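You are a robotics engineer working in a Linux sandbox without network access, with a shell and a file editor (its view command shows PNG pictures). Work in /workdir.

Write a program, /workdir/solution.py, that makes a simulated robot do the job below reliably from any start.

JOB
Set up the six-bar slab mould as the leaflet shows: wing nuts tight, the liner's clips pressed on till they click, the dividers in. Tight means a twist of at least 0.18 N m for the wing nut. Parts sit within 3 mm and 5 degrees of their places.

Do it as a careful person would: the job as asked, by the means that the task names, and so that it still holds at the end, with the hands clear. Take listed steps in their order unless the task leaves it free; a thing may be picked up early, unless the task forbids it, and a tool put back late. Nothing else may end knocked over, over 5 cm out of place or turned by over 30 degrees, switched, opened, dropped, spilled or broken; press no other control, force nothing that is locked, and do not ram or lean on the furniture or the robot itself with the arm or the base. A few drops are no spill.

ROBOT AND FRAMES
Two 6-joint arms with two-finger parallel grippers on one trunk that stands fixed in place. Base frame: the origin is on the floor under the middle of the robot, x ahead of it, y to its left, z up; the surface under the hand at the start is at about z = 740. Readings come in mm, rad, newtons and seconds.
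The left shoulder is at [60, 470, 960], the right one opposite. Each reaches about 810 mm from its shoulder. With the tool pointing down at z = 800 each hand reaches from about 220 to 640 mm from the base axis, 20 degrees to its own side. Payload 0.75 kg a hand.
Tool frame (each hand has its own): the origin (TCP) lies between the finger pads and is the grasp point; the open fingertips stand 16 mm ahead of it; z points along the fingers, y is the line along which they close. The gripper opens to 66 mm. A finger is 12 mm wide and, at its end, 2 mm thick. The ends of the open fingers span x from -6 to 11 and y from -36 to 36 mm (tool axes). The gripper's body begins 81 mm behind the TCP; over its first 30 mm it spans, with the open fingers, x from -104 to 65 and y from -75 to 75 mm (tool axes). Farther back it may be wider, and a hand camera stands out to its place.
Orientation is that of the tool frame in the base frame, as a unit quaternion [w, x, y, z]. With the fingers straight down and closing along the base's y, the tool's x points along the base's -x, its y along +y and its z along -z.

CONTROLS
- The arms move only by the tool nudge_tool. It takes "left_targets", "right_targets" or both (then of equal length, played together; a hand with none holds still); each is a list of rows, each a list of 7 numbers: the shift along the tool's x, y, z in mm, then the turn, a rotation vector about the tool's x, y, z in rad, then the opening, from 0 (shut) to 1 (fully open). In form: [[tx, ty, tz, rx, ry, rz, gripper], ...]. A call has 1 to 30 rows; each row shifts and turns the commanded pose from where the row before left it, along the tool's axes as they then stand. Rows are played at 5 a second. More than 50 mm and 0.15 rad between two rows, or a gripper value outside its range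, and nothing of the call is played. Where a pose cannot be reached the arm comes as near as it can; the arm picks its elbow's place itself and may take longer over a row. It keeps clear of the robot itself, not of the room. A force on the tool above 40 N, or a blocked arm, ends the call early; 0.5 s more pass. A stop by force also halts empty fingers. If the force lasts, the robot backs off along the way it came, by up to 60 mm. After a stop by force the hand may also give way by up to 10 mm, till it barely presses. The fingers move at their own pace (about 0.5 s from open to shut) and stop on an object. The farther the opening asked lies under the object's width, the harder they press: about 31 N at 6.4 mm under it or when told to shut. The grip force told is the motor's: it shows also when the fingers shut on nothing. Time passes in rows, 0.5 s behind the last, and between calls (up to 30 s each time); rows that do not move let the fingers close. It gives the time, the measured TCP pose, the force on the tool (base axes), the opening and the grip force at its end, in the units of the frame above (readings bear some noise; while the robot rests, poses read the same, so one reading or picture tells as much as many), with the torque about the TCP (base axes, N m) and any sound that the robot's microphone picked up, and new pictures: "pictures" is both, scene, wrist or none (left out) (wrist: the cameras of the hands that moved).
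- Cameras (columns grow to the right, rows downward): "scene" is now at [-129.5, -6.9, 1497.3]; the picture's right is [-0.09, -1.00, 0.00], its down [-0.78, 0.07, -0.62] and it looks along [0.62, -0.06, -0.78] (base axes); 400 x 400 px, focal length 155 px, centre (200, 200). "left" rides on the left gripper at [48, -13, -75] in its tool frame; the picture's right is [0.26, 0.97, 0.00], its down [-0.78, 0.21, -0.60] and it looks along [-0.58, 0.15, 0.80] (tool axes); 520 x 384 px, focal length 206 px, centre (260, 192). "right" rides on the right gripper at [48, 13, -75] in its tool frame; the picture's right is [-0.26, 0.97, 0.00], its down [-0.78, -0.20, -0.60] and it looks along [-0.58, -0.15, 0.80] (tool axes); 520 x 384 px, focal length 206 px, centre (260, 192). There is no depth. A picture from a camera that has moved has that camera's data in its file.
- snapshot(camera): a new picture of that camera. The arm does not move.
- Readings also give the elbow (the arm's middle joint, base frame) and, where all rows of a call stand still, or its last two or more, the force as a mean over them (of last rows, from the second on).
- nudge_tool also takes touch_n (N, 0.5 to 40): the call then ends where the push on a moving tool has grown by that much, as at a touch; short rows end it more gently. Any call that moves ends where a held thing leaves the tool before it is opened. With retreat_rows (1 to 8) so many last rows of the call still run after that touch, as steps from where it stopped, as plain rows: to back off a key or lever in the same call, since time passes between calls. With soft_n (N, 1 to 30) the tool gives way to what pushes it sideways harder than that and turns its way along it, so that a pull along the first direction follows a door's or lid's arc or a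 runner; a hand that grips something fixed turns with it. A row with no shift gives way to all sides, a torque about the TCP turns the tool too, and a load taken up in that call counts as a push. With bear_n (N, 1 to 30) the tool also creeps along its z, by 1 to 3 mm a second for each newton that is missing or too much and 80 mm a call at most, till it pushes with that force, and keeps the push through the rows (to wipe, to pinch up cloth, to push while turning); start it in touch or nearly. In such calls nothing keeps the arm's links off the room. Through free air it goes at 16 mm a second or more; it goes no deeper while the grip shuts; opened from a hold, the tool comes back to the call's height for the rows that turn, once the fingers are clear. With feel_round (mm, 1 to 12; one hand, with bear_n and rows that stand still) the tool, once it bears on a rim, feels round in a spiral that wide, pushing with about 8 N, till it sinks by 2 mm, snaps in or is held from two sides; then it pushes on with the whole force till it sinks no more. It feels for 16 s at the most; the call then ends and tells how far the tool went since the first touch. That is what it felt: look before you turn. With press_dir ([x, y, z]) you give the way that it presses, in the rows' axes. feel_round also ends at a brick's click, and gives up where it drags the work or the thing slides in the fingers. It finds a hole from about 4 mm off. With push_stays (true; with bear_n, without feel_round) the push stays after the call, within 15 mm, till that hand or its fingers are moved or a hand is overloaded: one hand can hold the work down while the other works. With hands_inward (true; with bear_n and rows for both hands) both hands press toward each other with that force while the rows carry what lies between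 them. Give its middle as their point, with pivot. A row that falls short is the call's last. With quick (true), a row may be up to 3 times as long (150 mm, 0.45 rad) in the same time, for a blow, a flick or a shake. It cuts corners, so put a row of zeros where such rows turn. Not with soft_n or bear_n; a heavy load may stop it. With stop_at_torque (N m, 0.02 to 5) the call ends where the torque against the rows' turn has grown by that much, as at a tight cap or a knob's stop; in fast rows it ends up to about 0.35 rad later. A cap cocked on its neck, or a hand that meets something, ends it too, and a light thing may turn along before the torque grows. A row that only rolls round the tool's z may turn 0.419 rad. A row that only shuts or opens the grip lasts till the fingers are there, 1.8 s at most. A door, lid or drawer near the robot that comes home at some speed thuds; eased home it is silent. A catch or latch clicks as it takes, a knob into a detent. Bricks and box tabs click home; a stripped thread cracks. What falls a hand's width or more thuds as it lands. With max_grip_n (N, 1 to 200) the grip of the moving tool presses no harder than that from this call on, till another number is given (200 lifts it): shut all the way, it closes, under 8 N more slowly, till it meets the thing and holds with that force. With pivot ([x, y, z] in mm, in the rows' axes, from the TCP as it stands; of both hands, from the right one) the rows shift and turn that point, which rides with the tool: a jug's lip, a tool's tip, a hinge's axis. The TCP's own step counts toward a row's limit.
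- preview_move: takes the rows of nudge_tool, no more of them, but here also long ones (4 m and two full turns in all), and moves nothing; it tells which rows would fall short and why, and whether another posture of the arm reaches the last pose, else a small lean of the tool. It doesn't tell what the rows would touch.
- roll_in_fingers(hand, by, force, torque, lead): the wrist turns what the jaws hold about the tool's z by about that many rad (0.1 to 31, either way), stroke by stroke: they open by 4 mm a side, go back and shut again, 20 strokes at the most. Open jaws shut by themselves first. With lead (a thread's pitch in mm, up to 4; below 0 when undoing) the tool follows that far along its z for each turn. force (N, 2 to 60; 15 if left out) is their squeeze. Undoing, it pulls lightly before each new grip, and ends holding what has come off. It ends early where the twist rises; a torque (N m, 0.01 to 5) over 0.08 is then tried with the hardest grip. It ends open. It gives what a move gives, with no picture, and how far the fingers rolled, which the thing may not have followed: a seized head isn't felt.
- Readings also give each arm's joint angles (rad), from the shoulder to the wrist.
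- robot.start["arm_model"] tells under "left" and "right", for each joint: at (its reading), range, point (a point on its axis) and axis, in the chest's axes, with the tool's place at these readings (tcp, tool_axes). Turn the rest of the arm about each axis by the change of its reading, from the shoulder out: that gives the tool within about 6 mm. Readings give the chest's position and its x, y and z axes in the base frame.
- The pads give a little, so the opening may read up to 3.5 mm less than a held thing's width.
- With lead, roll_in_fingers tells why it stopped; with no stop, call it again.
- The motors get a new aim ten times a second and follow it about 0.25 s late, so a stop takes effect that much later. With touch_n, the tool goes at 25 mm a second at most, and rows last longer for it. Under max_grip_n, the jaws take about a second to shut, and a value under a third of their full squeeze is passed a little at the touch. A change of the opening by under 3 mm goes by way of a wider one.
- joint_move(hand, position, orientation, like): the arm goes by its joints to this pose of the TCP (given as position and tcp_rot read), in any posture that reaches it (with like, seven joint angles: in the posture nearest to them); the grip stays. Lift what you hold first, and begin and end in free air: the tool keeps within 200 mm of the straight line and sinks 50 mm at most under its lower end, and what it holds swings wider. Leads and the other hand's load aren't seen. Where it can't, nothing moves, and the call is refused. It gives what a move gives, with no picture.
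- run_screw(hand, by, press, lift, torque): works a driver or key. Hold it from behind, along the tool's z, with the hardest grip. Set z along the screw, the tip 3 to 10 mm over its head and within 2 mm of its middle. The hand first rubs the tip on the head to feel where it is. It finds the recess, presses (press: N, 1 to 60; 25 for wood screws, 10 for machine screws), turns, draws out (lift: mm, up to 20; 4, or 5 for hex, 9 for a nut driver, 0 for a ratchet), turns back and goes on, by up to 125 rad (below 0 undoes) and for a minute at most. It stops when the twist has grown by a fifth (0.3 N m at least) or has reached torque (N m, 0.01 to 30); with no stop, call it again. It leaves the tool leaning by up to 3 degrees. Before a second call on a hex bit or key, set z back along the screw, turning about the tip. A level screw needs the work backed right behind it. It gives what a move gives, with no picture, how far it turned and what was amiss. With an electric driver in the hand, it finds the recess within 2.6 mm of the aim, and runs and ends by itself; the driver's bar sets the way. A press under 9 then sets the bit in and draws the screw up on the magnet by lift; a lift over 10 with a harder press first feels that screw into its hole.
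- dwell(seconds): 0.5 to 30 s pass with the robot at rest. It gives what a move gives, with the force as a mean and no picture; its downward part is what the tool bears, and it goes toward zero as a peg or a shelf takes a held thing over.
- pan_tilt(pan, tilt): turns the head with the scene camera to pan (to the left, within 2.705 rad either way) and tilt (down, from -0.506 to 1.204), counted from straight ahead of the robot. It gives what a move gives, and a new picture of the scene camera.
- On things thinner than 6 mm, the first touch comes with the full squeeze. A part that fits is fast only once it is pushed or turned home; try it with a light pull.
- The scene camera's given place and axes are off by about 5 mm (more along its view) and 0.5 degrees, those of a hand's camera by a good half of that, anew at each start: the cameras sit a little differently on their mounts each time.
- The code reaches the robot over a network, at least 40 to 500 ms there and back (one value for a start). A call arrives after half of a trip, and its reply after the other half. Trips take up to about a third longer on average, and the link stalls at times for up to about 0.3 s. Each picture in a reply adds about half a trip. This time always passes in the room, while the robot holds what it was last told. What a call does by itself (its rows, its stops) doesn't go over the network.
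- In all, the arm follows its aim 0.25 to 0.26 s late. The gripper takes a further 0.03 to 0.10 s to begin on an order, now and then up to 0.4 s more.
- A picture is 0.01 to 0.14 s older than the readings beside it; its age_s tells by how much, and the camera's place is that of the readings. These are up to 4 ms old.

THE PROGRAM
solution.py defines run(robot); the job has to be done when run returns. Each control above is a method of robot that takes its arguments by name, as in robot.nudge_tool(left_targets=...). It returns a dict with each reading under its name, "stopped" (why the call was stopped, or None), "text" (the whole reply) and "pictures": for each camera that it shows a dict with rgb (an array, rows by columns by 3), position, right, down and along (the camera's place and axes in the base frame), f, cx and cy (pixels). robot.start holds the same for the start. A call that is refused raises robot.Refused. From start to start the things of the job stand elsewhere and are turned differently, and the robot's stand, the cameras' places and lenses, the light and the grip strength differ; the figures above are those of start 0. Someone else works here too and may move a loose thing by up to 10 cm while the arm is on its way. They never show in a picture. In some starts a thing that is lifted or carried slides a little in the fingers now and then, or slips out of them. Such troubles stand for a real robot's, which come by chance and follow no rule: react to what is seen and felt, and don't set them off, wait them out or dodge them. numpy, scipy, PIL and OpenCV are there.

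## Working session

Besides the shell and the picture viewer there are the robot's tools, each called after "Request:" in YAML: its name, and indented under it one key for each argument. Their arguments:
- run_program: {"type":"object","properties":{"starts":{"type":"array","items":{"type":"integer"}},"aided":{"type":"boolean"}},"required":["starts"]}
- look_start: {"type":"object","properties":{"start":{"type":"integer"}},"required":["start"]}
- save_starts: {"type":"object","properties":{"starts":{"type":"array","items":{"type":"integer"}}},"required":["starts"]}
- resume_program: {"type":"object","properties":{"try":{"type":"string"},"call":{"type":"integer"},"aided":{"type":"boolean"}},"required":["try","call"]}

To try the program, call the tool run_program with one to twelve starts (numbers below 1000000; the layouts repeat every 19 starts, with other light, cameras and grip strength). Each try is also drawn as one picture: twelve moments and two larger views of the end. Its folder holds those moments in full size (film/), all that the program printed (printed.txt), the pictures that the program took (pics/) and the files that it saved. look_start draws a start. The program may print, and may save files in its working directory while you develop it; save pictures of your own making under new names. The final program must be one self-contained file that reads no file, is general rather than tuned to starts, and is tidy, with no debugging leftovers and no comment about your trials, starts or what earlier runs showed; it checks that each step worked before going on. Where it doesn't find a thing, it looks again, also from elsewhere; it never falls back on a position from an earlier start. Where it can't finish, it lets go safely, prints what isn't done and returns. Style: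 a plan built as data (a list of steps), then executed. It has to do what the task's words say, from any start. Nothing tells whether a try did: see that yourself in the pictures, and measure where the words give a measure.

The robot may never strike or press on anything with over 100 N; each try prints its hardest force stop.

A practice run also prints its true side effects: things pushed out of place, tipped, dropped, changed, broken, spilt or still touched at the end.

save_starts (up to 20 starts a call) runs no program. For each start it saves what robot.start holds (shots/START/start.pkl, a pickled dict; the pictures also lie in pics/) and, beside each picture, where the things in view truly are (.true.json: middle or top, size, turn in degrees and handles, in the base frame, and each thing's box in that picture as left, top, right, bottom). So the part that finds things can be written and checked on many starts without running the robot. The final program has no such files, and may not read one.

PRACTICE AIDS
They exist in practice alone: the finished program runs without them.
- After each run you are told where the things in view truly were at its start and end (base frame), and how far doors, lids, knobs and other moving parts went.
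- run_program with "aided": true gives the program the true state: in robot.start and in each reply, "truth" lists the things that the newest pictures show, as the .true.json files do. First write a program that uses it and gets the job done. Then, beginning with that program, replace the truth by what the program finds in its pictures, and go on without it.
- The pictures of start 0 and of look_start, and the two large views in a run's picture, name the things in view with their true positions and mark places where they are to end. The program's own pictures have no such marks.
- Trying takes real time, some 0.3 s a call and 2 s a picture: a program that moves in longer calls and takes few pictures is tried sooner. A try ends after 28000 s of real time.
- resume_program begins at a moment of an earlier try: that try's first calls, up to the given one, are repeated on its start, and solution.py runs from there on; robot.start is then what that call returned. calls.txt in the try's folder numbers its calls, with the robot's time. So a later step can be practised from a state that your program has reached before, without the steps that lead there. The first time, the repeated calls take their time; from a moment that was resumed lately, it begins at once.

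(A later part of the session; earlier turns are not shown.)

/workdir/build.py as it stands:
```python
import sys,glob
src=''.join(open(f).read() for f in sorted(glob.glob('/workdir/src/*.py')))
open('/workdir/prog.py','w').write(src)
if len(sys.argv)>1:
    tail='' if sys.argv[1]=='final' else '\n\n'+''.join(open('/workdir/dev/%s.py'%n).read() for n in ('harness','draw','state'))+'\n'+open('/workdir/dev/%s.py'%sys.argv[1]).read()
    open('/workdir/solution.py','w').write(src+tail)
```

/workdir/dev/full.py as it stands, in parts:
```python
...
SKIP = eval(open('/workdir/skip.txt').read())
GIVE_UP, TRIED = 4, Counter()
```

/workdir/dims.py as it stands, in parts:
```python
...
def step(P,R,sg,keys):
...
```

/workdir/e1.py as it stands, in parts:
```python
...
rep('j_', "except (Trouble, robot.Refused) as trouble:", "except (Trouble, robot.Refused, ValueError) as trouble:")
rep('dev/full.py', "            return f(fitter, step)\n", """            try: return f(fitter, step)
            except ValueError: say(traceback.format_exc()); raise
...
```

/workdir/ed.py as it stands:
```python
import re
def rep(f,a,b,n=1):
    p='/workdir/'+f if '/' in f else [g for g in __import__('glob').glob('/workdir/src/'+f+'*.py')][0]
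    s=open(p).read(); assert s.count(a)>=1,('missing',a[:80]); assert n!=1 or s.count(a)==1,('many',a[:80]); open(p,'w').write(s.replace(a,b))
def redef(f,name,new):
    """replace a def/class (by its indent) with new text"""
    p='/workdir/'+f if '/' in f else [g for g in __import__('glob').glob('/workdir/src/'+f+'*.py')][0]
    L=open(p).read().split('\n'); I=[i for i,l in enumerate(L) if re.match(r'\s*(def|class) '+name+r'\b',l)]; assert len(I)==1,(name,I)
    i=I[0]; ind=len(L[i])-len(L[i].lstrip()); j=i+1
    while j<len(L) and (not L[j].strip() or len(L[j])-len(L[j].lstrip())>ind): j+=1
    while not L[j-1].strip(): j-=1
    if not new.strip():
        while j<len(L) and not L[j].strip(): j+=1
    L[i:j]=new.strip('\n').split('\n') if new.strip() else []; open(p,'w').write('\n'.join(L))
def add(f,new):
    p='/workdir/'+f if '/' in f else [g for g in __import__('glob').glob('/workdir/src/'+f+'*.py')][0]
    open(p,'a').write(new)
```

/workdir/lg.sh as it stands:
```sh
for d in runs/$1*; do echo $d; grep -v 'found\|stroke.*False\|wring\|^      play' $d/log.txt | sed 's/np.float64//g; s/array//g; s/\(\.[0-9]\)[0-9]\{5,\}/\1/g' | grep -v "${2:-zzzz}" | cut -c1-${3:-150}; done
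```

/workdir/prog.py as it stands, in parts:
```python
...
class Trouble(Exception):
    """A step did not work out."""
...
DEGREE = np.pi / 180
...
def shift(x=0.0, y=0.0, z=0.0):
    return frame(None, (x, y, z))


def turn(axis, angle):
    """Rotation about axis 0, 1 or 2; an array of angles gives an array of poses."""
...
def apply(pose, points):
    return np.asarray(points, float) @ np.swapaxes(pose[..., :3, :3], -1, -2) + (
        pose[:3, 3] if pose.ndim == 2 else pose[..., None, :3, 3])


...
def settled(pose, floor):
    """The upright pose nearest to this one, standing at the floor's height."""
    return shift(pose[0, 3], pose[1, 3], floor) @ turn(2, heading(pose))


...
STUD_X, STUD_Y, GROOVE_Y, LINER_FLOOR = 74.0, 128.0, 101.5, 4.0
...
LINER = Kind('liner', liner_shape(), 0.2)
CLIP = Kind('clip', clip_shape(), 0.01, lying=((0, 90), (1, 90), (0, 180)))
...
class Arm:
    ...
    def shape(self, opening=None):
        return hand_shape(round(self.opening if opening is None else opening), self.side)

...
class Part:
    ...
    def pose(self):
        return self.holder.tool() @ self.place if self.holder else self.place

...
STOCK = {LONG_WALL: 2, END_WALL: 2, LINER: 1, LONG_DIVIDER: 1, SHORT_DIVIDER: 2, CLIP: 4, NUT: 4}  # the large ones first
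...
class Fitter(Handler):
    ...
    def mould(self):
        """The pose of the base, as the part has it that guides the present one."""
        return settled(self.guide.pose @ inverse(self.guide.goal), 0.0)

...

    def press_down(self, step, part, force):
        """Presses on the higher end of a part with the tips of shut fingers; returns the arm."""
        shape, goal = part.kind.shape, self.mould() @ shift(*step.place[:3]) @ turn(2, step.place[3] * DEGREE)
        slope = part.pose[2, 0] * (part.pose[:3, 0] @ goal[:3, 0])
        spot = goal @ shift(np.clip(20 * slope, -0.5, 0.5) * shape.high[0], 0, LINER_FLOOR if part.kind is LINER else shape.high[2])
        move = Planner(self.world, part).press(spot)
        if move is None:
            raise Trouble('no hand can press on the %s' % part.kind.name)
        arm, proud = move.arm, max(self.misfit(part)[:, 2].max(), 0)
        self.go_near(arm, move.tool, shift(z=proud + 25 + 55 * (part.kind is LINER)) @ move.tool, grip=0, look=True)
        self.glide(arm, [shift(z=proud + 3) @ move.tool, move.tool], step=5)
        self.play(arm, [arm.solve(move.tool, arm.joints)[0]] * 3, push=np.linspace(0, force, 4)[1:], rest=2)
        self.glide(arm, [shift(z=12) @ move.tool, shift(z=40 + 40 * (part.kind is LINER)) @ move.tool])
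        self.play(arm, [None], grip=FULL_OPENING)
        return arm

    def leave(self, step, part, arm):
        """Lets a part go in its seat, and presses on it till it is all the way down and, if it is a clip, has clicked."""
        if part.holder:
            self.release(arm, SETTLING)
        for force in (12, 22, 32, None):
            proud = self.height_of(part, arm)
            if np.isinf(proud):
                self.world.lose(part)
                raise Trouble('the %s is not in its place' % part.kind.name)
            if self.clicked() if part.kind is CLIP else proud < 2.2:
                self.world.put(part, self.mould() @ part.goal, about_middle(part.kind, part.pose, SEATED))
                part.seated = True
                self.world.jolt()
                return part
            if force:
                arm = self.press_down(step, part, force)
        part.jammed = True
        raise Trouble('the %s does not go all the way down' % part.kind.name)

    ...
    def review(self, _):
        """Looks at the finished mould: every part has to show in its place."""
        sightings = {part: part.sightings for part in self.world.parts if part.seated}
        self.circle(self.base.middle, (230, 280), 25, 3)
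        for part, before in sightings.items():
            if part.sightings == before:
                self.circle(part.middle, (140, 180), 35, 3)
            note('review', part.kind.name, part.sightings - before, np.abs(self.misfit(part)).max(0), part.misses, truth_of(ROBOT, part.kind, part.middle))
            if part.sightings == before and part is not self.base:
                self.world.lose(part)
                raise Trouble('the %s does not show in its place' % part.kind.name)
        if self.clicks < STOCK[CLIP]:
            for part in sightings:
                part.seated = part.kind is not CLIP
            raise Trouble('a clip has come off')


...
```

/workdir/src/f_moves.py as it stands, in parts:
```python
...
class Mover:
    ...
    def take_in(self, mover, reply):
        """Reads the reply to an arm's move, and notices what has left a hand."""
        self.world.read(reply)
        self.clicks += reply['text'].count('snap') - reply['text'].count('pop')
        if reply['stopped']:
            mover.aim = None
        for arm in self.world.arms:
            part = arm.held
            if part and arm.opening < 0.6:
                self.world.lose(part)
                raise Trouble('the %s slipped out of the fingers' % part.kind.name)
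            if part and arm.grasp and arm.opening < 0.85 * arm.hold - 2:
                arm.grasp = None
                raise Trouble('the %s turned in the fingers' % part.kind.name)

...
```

```bash
cd /workdir; cat > e2.py <<'EOF'
from ed import *
rep('i_', """        if self.clicks < STOCK[CLIP]:
            for part in sightings:
                part.seated = part.kind is not CLIP
            raise Trouble('a clip has come off')
""", """            if part.kind is CLIP and self.clicks < STOCK[CLIP]:
                self.press_down(part, 22)
        if self.clicks < STOCK[CLIP]:
            raise Trouble('a clip has come off')
""")
rep('i_', "def press_down(self, step, part, force):", "def press_down(self, part, force):")
rep('i_', "self.press_down(step, part, force)", "self.press_down(part, force)")
rep('i_', """        shape, goal = part.kind.shape, self.mould() @ shift(*step.place[:3]) @ turn(2, step.place[3] * DEGREE)
        slope = part.pose[2, 0] * (part.pose[:3, 0] @ goal[:3, 0])
        spot = goal @ shift(np.clip(20 * slope, -0.5, 0.5) * shape.high[0], 0, LINER_FLOOR if part.kind is LINER else shape.high[2])
""", """        shape, goal = part.kind.shape, self.mould() @ part.goal
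        top = goal[2, 3] + LINER_FLOOR if part.kind is LINER else apply(goal, shape.points)[:, 2].max()
        spot = settled(goal, top) @ shift(np.clip(20 * part.pose[2, 0], -0.5, 0.5) * shape.high[0])
""")
rep('f_', """        self.clicks += reply['text'].count('snap') - reply['text'].count('pop')
""", """        sounds = reply['text'].partition('heard:')[2].partition('\\n')[0]
        self.clicks += sounds.count('snap') - sounds.count('pop')
""")
rep('dev/full.py', "GIVE_UP, TRIED = 4,", "GIVE_UP, TRIED = 5,")
EOF
cat dev/full.py | head -5; grep -n GIVE_UP dev/*.py | cut -c1-80; grep -h 'heard' runs/03*/log.txt | cut -c1-160 | sed 's/!! [0-9]*//' | sort | uniq -c; python3 e2.py; python3 build.py full; python3 -c "import prog"
```

```text
_run = run
def print(*a):
    say('TROUBLE' if ': ' in a[0] and not a[0].startswith('Not') else 'END', *a)
    if not ': ' in a[0] or a[0].startswith('Not'): sys.stdout.write('%s t=%.0f troubles=%d\n' % (a[0][:150], ROBOT.time, TR[0]))
    else: TR[0] += 1
dev/full.py:15:            if TRIED[step] > GIVE_UP:
dev/full.py:25:GIVE_UP, TRIED = 4, Counter()
      1     joint_move heard: thud
      1     nudge_tool heard: pop
      5     nudge_tool heard: snap
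```

Request:
run_program:
  starts: [20,34]
  aided: true

```text
start 20: the program ran to its end; ended at 2039 s after 939 calls; force stops 0; side effects: none; picture: runs/041_start20/film.png
truly, at the start (base frame, mm): long wall middle [532.0, 165.0, 780.0], turned 0.0 degrees; end wall middle [602.0, 280.0, 780.0], turned 0.0 degrees; long wall middle [625.0, 209.0, 780.0], turned -1.0 degrees; end wall middle [602.0, 340.0, 780.0], turned 0.0 degrees; small liner middle [671.0, -388.0, 780.0], turned 113.0 degrees; long divider middle [497.0, -330.0, 780.0], turned -90.0 degrees; short divider middle [452.0, -330.0, 780.0], turned -90.0 degrees; short divider middle [407.0, -330.0, 780.0], turned -90.0 degrees; wing nut middle [344.0, 127.0, 749.0], turned 58.0 degrees; wing nut middle [498.0, 433.0, 749.0], turned -60.0 degrees; wing nut middle [345.0, 64.0, 749.0], turned 151.0 degrees; wing nut middle [441.0, 439.0, 749.0], turned 131.0 degrees; liner clip middle [364.0, 302.0, 759.0], turned -127.0 degrees; liner clip middle [387.0, 17.0, 759.0], turned -77.0 degrees; liner clip middle [379.0, -175.0, 759.0], turned -51.0 degrees; slab mould board middle [532.0, -30.0, 755.0], turned -90.0 degrees
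truly, at the end (base frame, mm): long wall middle [648.0, -31.0, 795.0], turned -90.0 degrees; end wall middle [575.0, 71.0, 794.0], turned 0.0 degrees; long wall middle [500.0, -31.0, 794.0], turned -90.0 degrees; end wall middle [574.0, -133.0, 794.0], turned 180.0 degrees; small liner middle [573.0, -32.0, 794.0], turned 90.0 degrees; long divider middle [574.0, -31.0, 795.0], turned -90.0 degrees; short divider middle [573.0, -60.0, 795.0], turned -1.0 degrees; short divider middle [574.0, -1.0, 795.0], turned 0.0 degrees; wing nut middle [500.0, -159.0, 835.0], turned -39.0 degrees; wing nut middle [500.0, 97.0, 835.0], turned -90.0 degrees; wing nut middle [648.0, -160.0, 838.0], turned 88.0 degrees; liner clip middle [502.0, 31.0, 824.0], turned 90.0 degrees; liner clip middle [388.0, 17.0, 759.0], turned -78.0 degrees; liner clip middle [645.0, -94.0, 824.0], turned 89.0 degrees; liner clip middle [502.0, -93.0, 824.0], turned 90.0 degrees
gave up tighten the far left wing nut
gave up tighten the far right wing nut
gave up press on the far left clip
gave up check the mould
The mould is set up. t=2038 troubles=31

start 34: the program ran to its end; ended at 2105 s after 885 calls; force stops 0; side effects: none; picture: runs/041_start34/film.png
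truly, at the start (base frame, mm): long wall middle [432.0, 265.0, 780.0], turned 0.0 degrees; end wall middle [502.0, 380.0, 780.0], turned 0.0 degrees; long wall middle [432.0, 320.0, 780.0], turned 0.0 degrees; end wall middle [502.0, 440.0, 780.0], turned 0.0 degrees; small liner middle [525.0, -317.0, 780.0], turned 147.0 degrees; long divider middle [397.0, -230.0, 780.0], turned -90.0 degrees; short divider middle [352.0, -230.0, 780.0], turned -90.0 degrees; short divider middle [307.0, -230.0, 780.0], turned -90.0 degrees; wing nut middle [575.0, 519.0, 749.0], turned 54.0 degrees; wing nut middle [326.0, 185.0, 758.0], turned 115.0 degrees; liner clip middle [380.0, 460.0, 763.0], turned -104.0 degrees; liner clip middle [554.0, -136.0, 763.0], turned 142.0 degrees; liner clip middle [317.0, 35.0, 763.0], turned 90.0 degrees; liner clip middle [496.0, -150.0, 763.0], turned -21.0 degrees; slab mould board middle [432.0, 70.0, 755.0], turned -90.0 degrees; mould base middle [472.0, 70.0, 791.0], turned -90.0 degrees
truly, at the end (base frame, mm): long wall middle [547.0, 70.0, 794.0], turned 90.0 degrees; end wall middle [473.0, 172.0, 794.0], turned 0.0 degrees; long wall middle [399.0, 70.0, 794.0], turned -90.0 degrees; end wall middle [473.0, -32.0, 794.0], turned 180.0 degrees; small liner middle [472.0, 69.0, 794.0], turned 90.0 degrees; long divider middle [472.0, 69.0, 795.0], turned 90.0 degrees; short divider middle [472.0, 39.0, 795.0], turned 0.0 degrees; short divider middle [472.0, 98.0, 796.0], turned 0.0 degrees; wing nut middle [547.0, -58.0, 835.0], turned 180.0 degrees; wing nut middle [399.0, -58.0, 835.0], turned -84.0 degrees; liner clip middle [401.0, 131.0, 824.0], turned -90.0 degrees; liner clip middle [555.0, -136.0, 763.0], turned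 142.0 degrees; liner clip middle [544.0, 130.0, 824.0], turned 90.0 degrees; liner clip middle [400.0, 7.0, 824.0], turned -90.0 degrees
gave up press on the far right clip
gave up check the mould
The mould is set up. t=2105 troubles=15
```

```bash
cd /workdir; for d in runs/041*; do echo $d; grep 'STEP\|TROUBLE\|END\|GIVEN\|!!\|Error' $d/log.txt | grep -v 'torque' | cut -c1-150; done
```

```text
runs/041_start20
STEP find the parts [0 0s cpu 0]
STEP put on the far long wall [24 65s cpu 20]
STEP put on the near long wall [57 138s cpu 28]
TROUBLE put on the near long wall: the left arm finds no free way
STEP put on the near long wall [68 159s cpu 32]
STEP put in the right end wall [81 182s cpu 37]
TROUBLE put in the right end wall: the end wall slipped out of the fingers
STEP put in the right end wall [100 226s cpu 48]
STEP put in the left end wall [117 264s cpu 54]
STEP start the near left wing nut [139 300s cpu 59]
STEP tighten the near left wing nut [163 346s cpu 66]
   !! 177 nudge_tool stopped in row 10 (left hand): the held thing left the tool; the commanded pose is now the measured one
TROUBLE tighten the near left wing nut: the wing nut is not tight yet
STEP tighten the near left wing nut [189 402s cpu 67]
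TROUBLE tighten the near left wing nut: the wing nut is not tight yet
STEP tighten the near left wing nut [217 471s cpu 69]
   !! 222 joint_move stopped (left hand): the held thing left the tool; the commanded pose is now the measured one
STEP start the near right wing nut [227 489s cpu 70]
TROUBLE start the near right wing nut: the fingers missed the wing nut
STEP start the near right wing nut [239 517s cpu 76]
STEP tighten the near right wing nut [265 564s cpu 84]
   !! 271 nudge_tool stopped in row 10 (right hand): the held thing left the tool; the commanded pose is now the measured one
TROUBLE tighten the near right wing nut: the wing nut is not tight yet
STEP tighten the near right wing nut [285 599s cpu 85]
   !! 308 joint_move stopped (right hand): the held thing left the tool; the commanded pose is now the measured one
STEP start the far left wing nut [313 675s cpu 86]
STEP tighten the far left wing nut [331 711s cpu 90]
   !! 337 nudge_tool stopped in row 3 (left hand): the held thing left the tool; the commanded pose is now the measured one
TROUBLE tighten the far left wing nut: the wing nut is not tight yet
STEP tighten the far left wing nut [347 734s cpu 92]
   !! 352 nudge_tool stopped in row 3 (left hand): the held thing left the tool; the commanded pose is now the measured one
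TROUBLE tighten the far left wing nut: the wing nut is not tight yet
STEP tighten the far left wing nut [363 759s cpu 93]
TROUBLE tighten the far left wing nut: the wing nut is not tight yet
STEP tighten the far left wing nut [381 801s cpu 95]
   !! 385 nudge_tool stopped in row 6 (left hand): the held thing left the tool; the commanded pose is now the measured one
TROUBLE tighten the far left wing nut: the wing nut is not tight yet
STEP tighten the far left wing nut [397 825s cpu 96]
   !! 401 nudge_tool stopped in row 7 (left hand): the held thing left the tool; the commanded pose is now the measured one
TROUBLE tighten the far left wing nut: the wing nut is not tight yet
STEP tighten the far left wing nut [413 852s cpu 98]
GIVEN UP tighten the far left wing nut
STEP start the far right wing nut [415 859s cpu 98]
TROUBLE start the far right wing nut: the fingers missed the wing nut
STEP start the far right wing nut [435 903s cpu 104]
TROUBLE start the far right wing nut: the fingers missed the wing nut
STEP start the far right wing nut [445 927s cpu 108]
TROUBLE start the far right wing nut: the fingers missed the wing nut
STEP start the far right wing nut [453 942s cpu 110]
TROUBLE start the far right wing nut: the fingers missed the wing nut
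STEP start the far right wing nut [465 963s cpu 112]
STEP tighten the far right wing nut [482 995s cpu 115]
   !! 486 nudge_tool stopped in row 5 (right hand): the held thing left the tool; the commanded pose is now the measured one
TROUBLE tighten the far right wing nut: the wing nut is not tight yet
STEP tighten the far right wing nut [498 1018s cpu 117]
   !! 502 nudge_tool stopped in row 8 (right hand): the held thing left the tool; the commanded pose is now the measured one
TROUBLE tighten the far right wing nut: the wing nut is not tight yet
STEP tighten the far right wing nut [514 1044s cpu 118]
   !! 518 nudge_tool stopped in row 8 (right hand): the held thing left the tool; the commanded pose is now the measured one
   !! 519 joint_move stopped (right hand): the held thing left the tool; the commanded pose is now the measured one
TROUBLE tighten the far right wing nut: the wing nut is not tight yet
STEP tighten the far right wing nut [530 1070s cpu 119]
   !! 536 nudge_tool stopped in row 6 (right hand): the held thing left the tool; the commanded pose is now the measured one
TROUBLE tighten the far right wing nut: the wing nut is not tight yet
STEP tighten the far right wing nut [548 1099s cpu 121]
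   !! 552 nudge_tool stopped in row 6 (right hand): the held thing left the tool; the commanded pose is now the measured one
TROUBLE tighten the far right wing nut: the wing nut is not tight yet
STEP tighten the far right wing nut [564 1123s cpu 122]
GIVEN UP tighten the far right wing nut
STEP put in the liner [566 1128s cpu 122]
TROUBLE put in the liner: the liner slipped out of the fingers
STEP put in the liner [574 1147s cpu 127]
STEP press on the far right clip [590 1175s cpu 131]
   !! 626 nudge_tool heard: snap
STEP press on the far left clip [630 1275s cpu 160]
TROUBLE press on the far left clip: no clip can be brought to its place
STEP press on the far left clip [656 1358s cpu 175]
TROUBLE press on the far left clip: no clip can be brought to its place
STEP press on the far left clip [678 1426s cpu 181]
TROUBLE press on the far left clip: no clip can be brought to its place
STEP press on the far left clip [700 1494s cpu 187]
TROUBLE press on the far left clip: no clip can be brought to its place
STEP press on the far left clip [722 1563s cpu 193]
TROUBLE press on the far left clip: no clip can be brought to its place
STEP press on the far left clip [744 1628s cpu 199]
GIVEN UP press on the far left clip
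STEP press on the near right clip [746 1632s cpu 199]
   !! 760 nudge_tool heard: snap
STEP press on the near left clip [764 1663s cpu 203]
   !! 777 nudge_tool heard: snap
STEP put in the long divider [781 1692s cpu 207]
STEP put in the left short divider [799 1726s cpu 214]
STEP put in the right short divider [817 1764s cpu 221]
STEP check the mould [832 1792s cpu 226]
TROUBLE check the mould: a clip has come off
STEP check the mould [855 1851s cpu 232]
TROUBLE check the mould: a clip has come off
STEP check the mould [875 1896s cpu 236]
TROUBLE check the mould: a clip has come off
STEP check the mould [895 1942s cpu 241]
TROUBLE check the mould: a clip has come off
STEP check the mould [915 1987s cpu 245]
TROUBLE check the mould: a clip has come off
STEP check the mould [935 2033s cpu 249]
GIVEN UP check the mould
END The mould is set up.
runs/041_start34
STEP find the parts [0 0s cpu 0]
STEP put on the far long wall [24 72s cpu 19]
STEP put on the near long wall [43 126s cpu 28]
STEP put in the right end wall [63 166s cpu 36]
STEP put in the left end wall [115 258s cpu 51]
STEP start the near left wing nut [130 287s cpu 54]
STEP tighten the near left wing nut [146 325s cpu 60]
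STEP start the near right wing nut [180 428s cpu 62]
STEP tighten the near right wing nut [196 468s cpu 67]
   !! 225 nudge_tool stopped in row 9 (right hand): the held thing left the tool; the commanded pose is now the measured one
STEP start the far left wing nut [232 576s cpu 70]
STEP tighten the far left wing nut [250 615s cpu 74]
   !! 254 nudge_tool stopped in row 7 (left hand): the held thing left the tool; the commanded pose is now the measured one
TROUBLE tighten the far left wing nut: the wing nut is not tight yet
STEP tighten the far left wing nut [266 642s cpu 75]
STEP start the far right wing nut [299 742s cpu 76]
STEP tighten the far right wing nut [331 818s cpu 86]
   !! 335 nudge_tool stopped in row 5 (right hand): the held thing left the tool; the commanded pose is now the measured one
TROUBLE tighten the far right wing nut: the wing nut is not tight yet
STEP tighten the far right wing nut [347 843s cpu 88]
   !! 351 nudge_tool stopped in row 8 (right hand): the held thing left the tool; the commanded pose is now the measured one
   !! 352 joint_move stopped (right hand): the held thing left the tool; the commanded pose is now the measured one
TROUBLE tighten the far right wing nut: the wing nut is not tight yet
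STEP tighten the far right wing nut [363 871s cpu 89]
TROUBLE tighten the far right wing nut: the wing nut is not tight yet
STEP tighten the far right wing nut [399 968s cpu 90]
STEP put in the liner [408 986s cpu 92]
STEP press on the far right clip [424 1017s cpu 98]
TROUBLE press on the far right clip: the clip does not go all the way down
STEP press on the far right clip [465 1108s cpu 122]
TROUBLE press on the far right clip: the clip is not in its place
STEP press on the far right clip [502 1214s cpu 223]
TROUBLE press on the far right clip: the clip does not go in
STEP press on the far right clip [582 1422s cpu 265]
TROUBLE press on the far right clip: the clip does not go in
STEP press on the far right clip [648 1543s cpu 292]
TROUBLE press on the far right clip: the clip is not in its place
STEP press on the far right clip [653 1559s cpu 295]
GIVEN UP press on the far right clip
STEP press on the far left clip [655 1565s cpu 295]
   !! 671 nudge_tool heard: snap
   !! 672 nudge_tool heard: pop
   !! 678 nudge_tool heard: snap
STEP press on the near right clip [681 1620s cpu 306]
TROUBLE press on the near right clip: the clip is not where it was
STEP press on the near right clip [685 1634s cpu 309]
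   !! 703 nudge_tool heard: snap
STEP press on the near left clip [707 1683s cpu 319]
   !! 727 nudge_tool heard: snap
STEP put in the long divider [731 1741s cpu 332]
STEP put in the left short divider [750 1789s cpu 344]
STEP put in the right short divider [767 1828s cpu 352]
STEP check the mould [791 1881s cpu 360]
TROUBLE check the mould: a clip has come off
STEP check the mould [809 1924s cpu 363]
TROUBLE check the mould: a clip has come off
STEP check the mould [827 1968s cpu 366]
TROUBLE check the mould: a clip has come off
STEP check the mould [845 2011s cpu 369]
TROUBLE check the mould: a clip has come off
STEP check the mould [863 2055s cpu 372]
TROUBLE check the mould: a clip has come off
STEP check the mould [881 2099s cpu 376]
GIVEN UP check the mould
END The mould is set up.
```

```bash
cd /workdir; F='s/np.float64//g; s/array//g; s/\(\.[0-9]\)[0-9]\{5,\}/\1/g'; sed -n '/tighten the near left wing nut \[163/,/start the near right wing nut \[227/p' runs/041_start20/log.txt | sed "$F" | grep -v '^      play' | cut -c1-150; sed -n '/tighten the far left wing nut \[331/,/tighten the far left wing nut \[381/p' runs/041_start20/log.txt | sed "$F" | grep -v '^      play' | cut -c1-150
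```

```text
STEP tighten the near left wing nut [163 346s cpu 66]
  [163 346s] fork left 4.0
  [164 348s] nut 92.3 129 [-0.3 0.3 6.8] 113.6 (([-35., 129.,  91.]), -66.0, 0)
  [167 353s] stroke 6.0 -8.8 False -112.8 [0.4 0.4 0.9] [-1.6 -0. -1.8]
  [169 360s] stroke 5.5 -4.6 False -112.8 [-0.4 -0. -1.5] [ 0.2 1.3 -4.5]
  [171 366s] stroke 5.0 -4.9 False -112.6 [ 1. -0.5 0.8] [ 0.5 1.4 -3.7]
  [173 372s] stroke 4.5 -6.3 False -112.2 [0.1 0.9 0.2] [ 0.5 1.7 -4.2]
  [175 379s] stroke 4.0 -6.8 False -112.8 [-0.1 1.8 -0.3] [-1.2 1.4 -4.2]
   !! 177 nudge_tool stopped in row 10 (left hand): the held thing left the tool; the commanded pose is now the measured one
  [177 386s] stroke 3.5 7.9 True -111.7 [-0.4 -0.6 -0.4] [ 1.3 1.3 -3.3]
  [179 388s] wring -10.2 -117.2
  [180 390s] wring -1.0 -123.3
  [181 391s] wring -9.8 -128.9
  [182 393s] wring -7.4 -134.3
  [183 394s] wring -7.8 -140.0
  [184 395s] wring -11.7 -145.7
  [185 396s] wring -9.6 -151.6
  [186 397s] wring -8.3 -157.3
  [189 402s] nut 92.4 147 [0.1 0.5 3.7] -164.5 (([-33., 129.,  89.]), 16.0, 0)
TROUBLE tighten the near left wing nut: the wing nut is not tight yet
STEP tighten the near left wing nut [189 402s cpu 67]
  [189 402s] fork left 4.0
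  [190 406s] nut 89.8 134 [-0.9 0.5 5.4] -163.7 (([-33., 129.,  89.]), 16.0, 0)
  [193 412s] stroke 3.7 -12.1 False -112.0 [-0.7 0.2 1.7] [-1.3 0.4 -1.9]
  [195 418s] stroke 3.2 -13.4 False -112.1 [-0.2 -0.5 -1.2] [-1.1 0.5 -3.7]
  [197 425s] stroke 2.7 -20.7 False -112.4 [ 0. -0.2 -0.7] [-13. -7.7 -4.9]
  [199 432s] stroke 2.2 -6.3 False -112.8 [-0.5 -0.6 0.6] [-2. -0.3 -2.7]
  [201 438s] stroke 1.7 -9.6 False -111.9 [-0.9 -0.5 1.7] [-2. -0.8 -2.7]
  [203 447s] stroke 1.2 -23.2 False -112.3 [0.7 1.2 0.9] [-12.8 -7.4 -3.6]
   !! 205 nudge_tool stopped in row 11 (left hand): the torque grew by the amount asked; the commanded pose is now the measured one
  [205 456s] stroke 0.7 6.5 True 4.3 [-0. 0.7 -1.8] [-16.3 -1.1 -5.9]
  [207 458s] wring -15.6 -1.2
  [208 459s] wring -14.6 -6.9
  [209 460s] wring -15.4 -12.4
  [210 462s] wring -20.6 -18.2
  [211 463s] wring -28.0 -23.5
  [212 464s] wring -25.9 -29.3
  [213 465s] wring -22.9 -35.2
  [214 466s] wring -29.9 -40.9
  [217 471s] nut 89.8 138 [-0.3 1.3 1.5] -129.7 (([-32., 128.,  86.]), 51.0, 0)
TROUBLE tighten the near left wing nut: the wing nut is not tight yet
STEP tighten the near left wing nut [217 471s cpu 69]
  [217 471s] fork left 4.0
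  [218 474s] nut 87.7 144 [-1.1 0.5 3. ] -130.0 (([-32., 128.,  86.]), 51.0, 0)
   !! 221 nudge_tool stopped in row 9 (left hand): the torque grew by the amount asked; the commanded pose is now the measured one
  [221 481s] stroke 1.5 1.3 True -82.8 [-0.6 1. -1.7] [-1.9 1.4 -2.3]
   !! 222 joint_move stopped (left hand): the held thing left the tool; the commanded pose is now the measured one
  [222 482s] wring -3.4 -82.4
  [224 484s] wring -57.3 -93.3
  [227 489s] nut 81.6 136 [-0.5 0.5 0.6] -90.1 (([-33., 127.,  86.]), -91.0, 0)
STEP start the near right wing nut [227 489s cpu 70]
STEP tighten the far left wing nut [331 711s cpu 90]
  [331 711s] fork left 32.0
  [332 713s] nut 69.3 133 [-0.1 0.4 6. ] 116.8 (([114., 128.,  91.]), -62.0, 0)
  [335 718s] stroke 6.0 -27.8 False -112.1 [0. 1.9 1.5] [-0.5 -0. 0.9]
  [336 719s] wring -15.8 -117.6
   !! 337 nudge_tool stopped in row 3 (left hand): the held thing left the tool; the commanded pose is now the measured one
  [337 721s] wring -0.9 -123.9
  [339 723s] wring -13.5 -128.9
  [340 724s] wring -8.5 -134.8
  [341 726s] wring -9.5 -140.9
  [342 727s] wring -14.3 -146.2
  [343 728s] wring -10.8 -151.8
  [344 729s] wring -12.2 -157.8
  [347 734s] nut 78.8 150 [0.3 0.6 5.8] 15.4 (([116., 127.,  91.]), -164.0, 0)
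TROUBLE tighten the far left wing nut: the wing nut is not tight yet
STEP tighten the far left wing nut [347 734s cpu 92]
  [347 734s] fork left 32.0
  [348 737s] nut 74.2 142 [-0.1 0.7 6.3] 16.2 (([116., 127.,  91.]), -164.0, 0)
  [351 743s] stroke 5.8 -28.5 False -112.2 [0.3 0.9 0.4] [-0.9 0.7 0.1]
   !! 352 nudge_tool stopped in row 3 (left hand): the held thing left the tool; the commanded pose is now the measured one
  [352 744s] wring 6.5 -117.3
  [354 746s] wring -10.7 -123.5
  [355 747s] wring -8.5 -129.3
  [356 749s] wring -4.2 -134.8
  [357 750s] wring -6.8 -140.9
  [358 752s] wring -7.1 -146.5
  [359 753s] wring -9.1 -151.8
  [360 754s] wring -4.1 -157.8
  [363 759s] nut 85.8 162 [0.2 1.3 5.8] 15.0 (([116., 127.,  91.]), 15.0, 0)
TROUBLE tighten the far left wing nut: the wing nut is not tight yet
STEP tighten the far left wing nut [363 759s cpu 93]
  [363 759s] fork left 32.0
  [364 762s] nut 73.3 136 [0.2 0.5 5.4] 16.0 (([116., 127.,  91.]), 15.0, 0)
  [367 768s] stroke 5.8 -7.9 False -112.8 [1.1 0.6 1.1] [ 1.2 2.4 -1.1]
  [369 775s] stroke 5.3 -7.4 False -112.6 [-0.3 2.2 -0.7] [ 1.4 2.1 -1.8]
  [371 782s] stroke 4.8 -1.0 False -112.7 [-0.6 0.9 1. ] [ 2.4 1.7 -2.7]
  [373 790s] stroke 4.3 -27.6 False -112.0 [ 0.4 -1.1 -1.4] [-12.9 -14.4 -7.5]
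  [374 791s] wring -9.8 -118.1
  [375 792s] wring -18.7 -123.3
  [376 794s] wring -20.2 -129.1
  [377 795s] wring -28.9 -134.3
  [378 796s] wring -57.7 -139.7
  [381 801s] nut 89.7 147 [-0.5 0.7 5.2] -10.8 (([117., 126.,  90.]), -12.0, 0)
TROUBLE tighten the far left wing nut: the wing nut is not tight yet
STEP tighten the far left wing nut [381 801s cpu 95]
```

```bash
cd /workdir; F='s/np.float64//g; s/array//g; s/\(\.[0-9]\)[0-9]\{5,\}/\1/g'; sed -n '/start the near right wing nut \[227/,/tighten the near right wing nut \[265/p;/start the far right wing nut \[415/,/tighten the far right wing nut \[482/p' runs/041_start20/log.txt | sed "$F" | cut -c1-150; echo; sed -n '/far right clip \[590/,/far left clip \[656/p' runs/041_start20/log.txt | sed "$F" | cut -c1-170
```

```text
STEP start the near right wing nut [227 489s cpu 70]
  [229 496s] inspect (87.1, ([-189.,  157.,   -1.]), (-121.0), (1.0)) (([-188.,  157.,    0.]), 58.0, 0)
  [237 514s] took wing nut [1. 1.] right w 12.6 2.2 True lean 29.4 [-1.8 -2.3 -0.5]
TROUBLE start the near right wing nut: the fingers missed the wing nut
STEP start the near right wing nut [239 517s cpu 76]
  [240 520s] jump right wing nut 29.3 88 71.3 101 [-7.03 -3.15 0.23 0.01 -0.01 -0.02]
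  [241 524s] jump right wing nut 38.8 102 93.6 104 [-8.22 1.49 -0.25 -0.02 0.02 0.01]
  [241 524s] inspect (92.7, ([-186.,  172.,   -0.]), (-123.0), (2.0)) (([-185.,  172.,    0.]), 58.0, 0)
  [247 535s] took wing nut [ 1. -1.] right w 12.6 11.8 True lean 30.9 [ 3.4 0.9 -2.6]
  [248 536s] approach right early 0.0 lean 29.9 cost 0.1
  [252 544s] align [ 0.3 -0.7 -3.2] [0.4 0.8 3.3] 0
  [255 549s] pull 4.6 90.8
  [258 554s] align [ 0.4 -1. -1.1] [0.4 1.1 1.2] 1
  [261 560s] pull 1.7 94.6
STEP tighten the near right wing nut [265 564s cpu 84]
STEP start the far right wing nut [415 859s cpu 98]
  [417 866s] inspect (87.5, ([-189.,   94.,   -1.]), (-28.0), (1.0)) (([-187.,   94.,    0.]), 151.0, 0)
  [421 875s] took wing nut [ 1. -1.] left w 12.6 11.8 True lean 1.7 [ 0.5 -0.6 0.1]
  [429 891s] inspect (93.0, ([-127.,  106.,    9.]), (60.0), (0.0)) (([-125.,  106.,    9.]), -121.0, 0)
  [433 900s] took wing nut [0. 0.] right w 12.6 2.2 True lean 30.7 [ 1.6 -0.6 2.3]
TROUBLE start the far right wing nut: the fingers missed the wing nut
STEP start the far right wing nut [435 903s cpu 104]
  [438 911s] jump left wing nut 67.2 111 93.9 111 [ 1.46 -1.16 0.42 -0.01 -0.01 0.03]
  [438 911s] inspect (93.4, ([-125.,  108.,    9.]), (61.0), (1.0)) (([-123.,  107.,    9.]), -120.0, 0)
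  [443 925s] took wing nut [1. 1.] right w 12.6 2.2 True lean 20.9 [0.9 0.6 3.2]
TROUBLE start the far right wing nut: the fingers missed the wing nut
STEP start the far right wing nut [445 927s cpu 108]
  [447 932s] jump right wing nut 66.4 108 94.9 101 [ 1.72 0.97 0.19 -0.02 -0. 0.02]
  [447 932s] inspect (91.3, ([-124.,  110.,    8.]), (63.0), (1.0)) (([-123.,  109.,    9.]), -117.0, 0)
  [451 940s] took wing nut [1. 0.] right w 12.6 1.2 True lean 30.6 [-1.6 0.5 2.6]
TROUBLE start the far right wing nut: the fingers missed the wing nut
STEP start the far right wing nut [453 942s cpu 110]
  [455 948s] inspect (90.5, ([-124.,  110.,    9.]), (63.0), (1.0)) (([-122.,  109.,    9.]), -117.0, 0)
  [461 958s] took wing nut [1. 1.] right w 12.6 2.2 True lean 41.3 [-0.5 0.6 1.9]
TROUBLE start the far right wing nut: the fingers missed the wing nut
STEP start the far right wing nut [465 963s cpu 112]
  [467 966s] jump right wing nut 47.6 92 97.6 81 [10.87 1.52 -0.1 0.01 0. 0.03]
  [468 971s] inspect (94.2, ([-120.,  120.,    8.]), (65.0), (1.0)) (([-118.,  120.,    9.]), -115.0, 0)
  [472 979s] took wing nut [2. 1.] right w 12.6 11.8 True lean 31.5 [ 0.6 -1.3 -0.4]
  [473 981s] approach right early 0.0 lean 30.5 cost 0.1
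  [475 986s] align [-0.5 0.6 -0.4] [0.5 0.6 0.6] 0
  [478 991s] pull 2.5 91.2
STEP tighten the far right wing nut [482 995s cpu 115]

STEP press on the far right clip [590 1175s cpu 131]
  [592 1186s] inspect (67.7, ([   3., -326.,   15.]), (110.0), (1.0)) (([   4., -327.,   14.]), -71.0, 0)
  [594 1196s] inspect (60.5, ([-155., -143.,    8.]), (-140.0), (17.0)) (([-153., -145.,   10.]), -52.0, 17)
  [598 1208s] took clip [ 17. -17.] right w 31.5 27.9 True lean 51.8 [ 0.2 -2. -0.2]
  [607 1231s] inspect (71.6, ([-127.,    1.,   15.]), (-89.0), (2.0)) (([-125.,    0.,   14.]), 89.0, 0)
  [611 1245s] took clip [ 4. -0.] right w 31.5 31.0 True lean 50.2 [-0.3 1.7 -0.1]
  [612 1247s] approach right early 0.0 lean 48.5 cost 0.3
  [614 1252s] jump right clip 58.1 128 74.0 133 [-0.07 -1.39 -0.29 0.04 -0. -0. ]
  [615 1253s] jump right clip 64.9 126 76.1 124 [ 0.04 -0.96 0.68 -0.05 -0. 0. ]
  [616 1255s] align [-1.4 2.6 0.5] [1.5 2.6 0.6] 0
  [618 1257s] depth [[ 3.5 2.7 17.3] [ 3.6 2.7 17.2]] 0
  [620 1263s] depth [[ 1.6 0.9 17.3] [ 1.5 0.9 17.1]] 0
  [620 1263s] watcher False
  [621 1264s] jump right clip 63.3 125 81.8 130 [-0.08 -0.35 -0.48 0.06 0. -0. ]
  [621 1264s] align [-0.3 -0.9 -0.7] [0.4 0.9 1.6] 0
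  [623 1266s] depth [[-1.3 1.1 11.2] [-1.1 1.1 11.4]] 0
  [625 1270s] align [-0.4 -0.8 1.6] [0.5 0.8 1.7] 0
   !! 626 nudge_tool heard: snap
  [626 1271s] press 8 [[-1.1 -0.8 0.5] [-1.2 -0.8 0.5]] True [-6. -5.9 7.1] (([114., -65.,  75.]), 89.0, 2)
  [630 1275s] left at [[-0.3 -0.9 0. ] [-0.5 -0.9 0. ]] 0 (([115., -65.,  75.]), 89.0, 0)
STEP press on the far left clip [630 1275s cpu 160]
  [632 1282s] inspect (63.8, ([-169.,  333.,    9.]), (52.0), (19.0)) (([-167.,  332.,   10.]), -128.0, 17)
  [634 1291s] inspect (79.1, ([-145.,   48.,    9.]), (102.0), (15.0)) (([-144.,   47.,   10.]), -78.0, 17)
TROUBLE press on the far left clip: no clip can be brought to its place
STEP press on the far left clip [656 1358s cpu 175]
```

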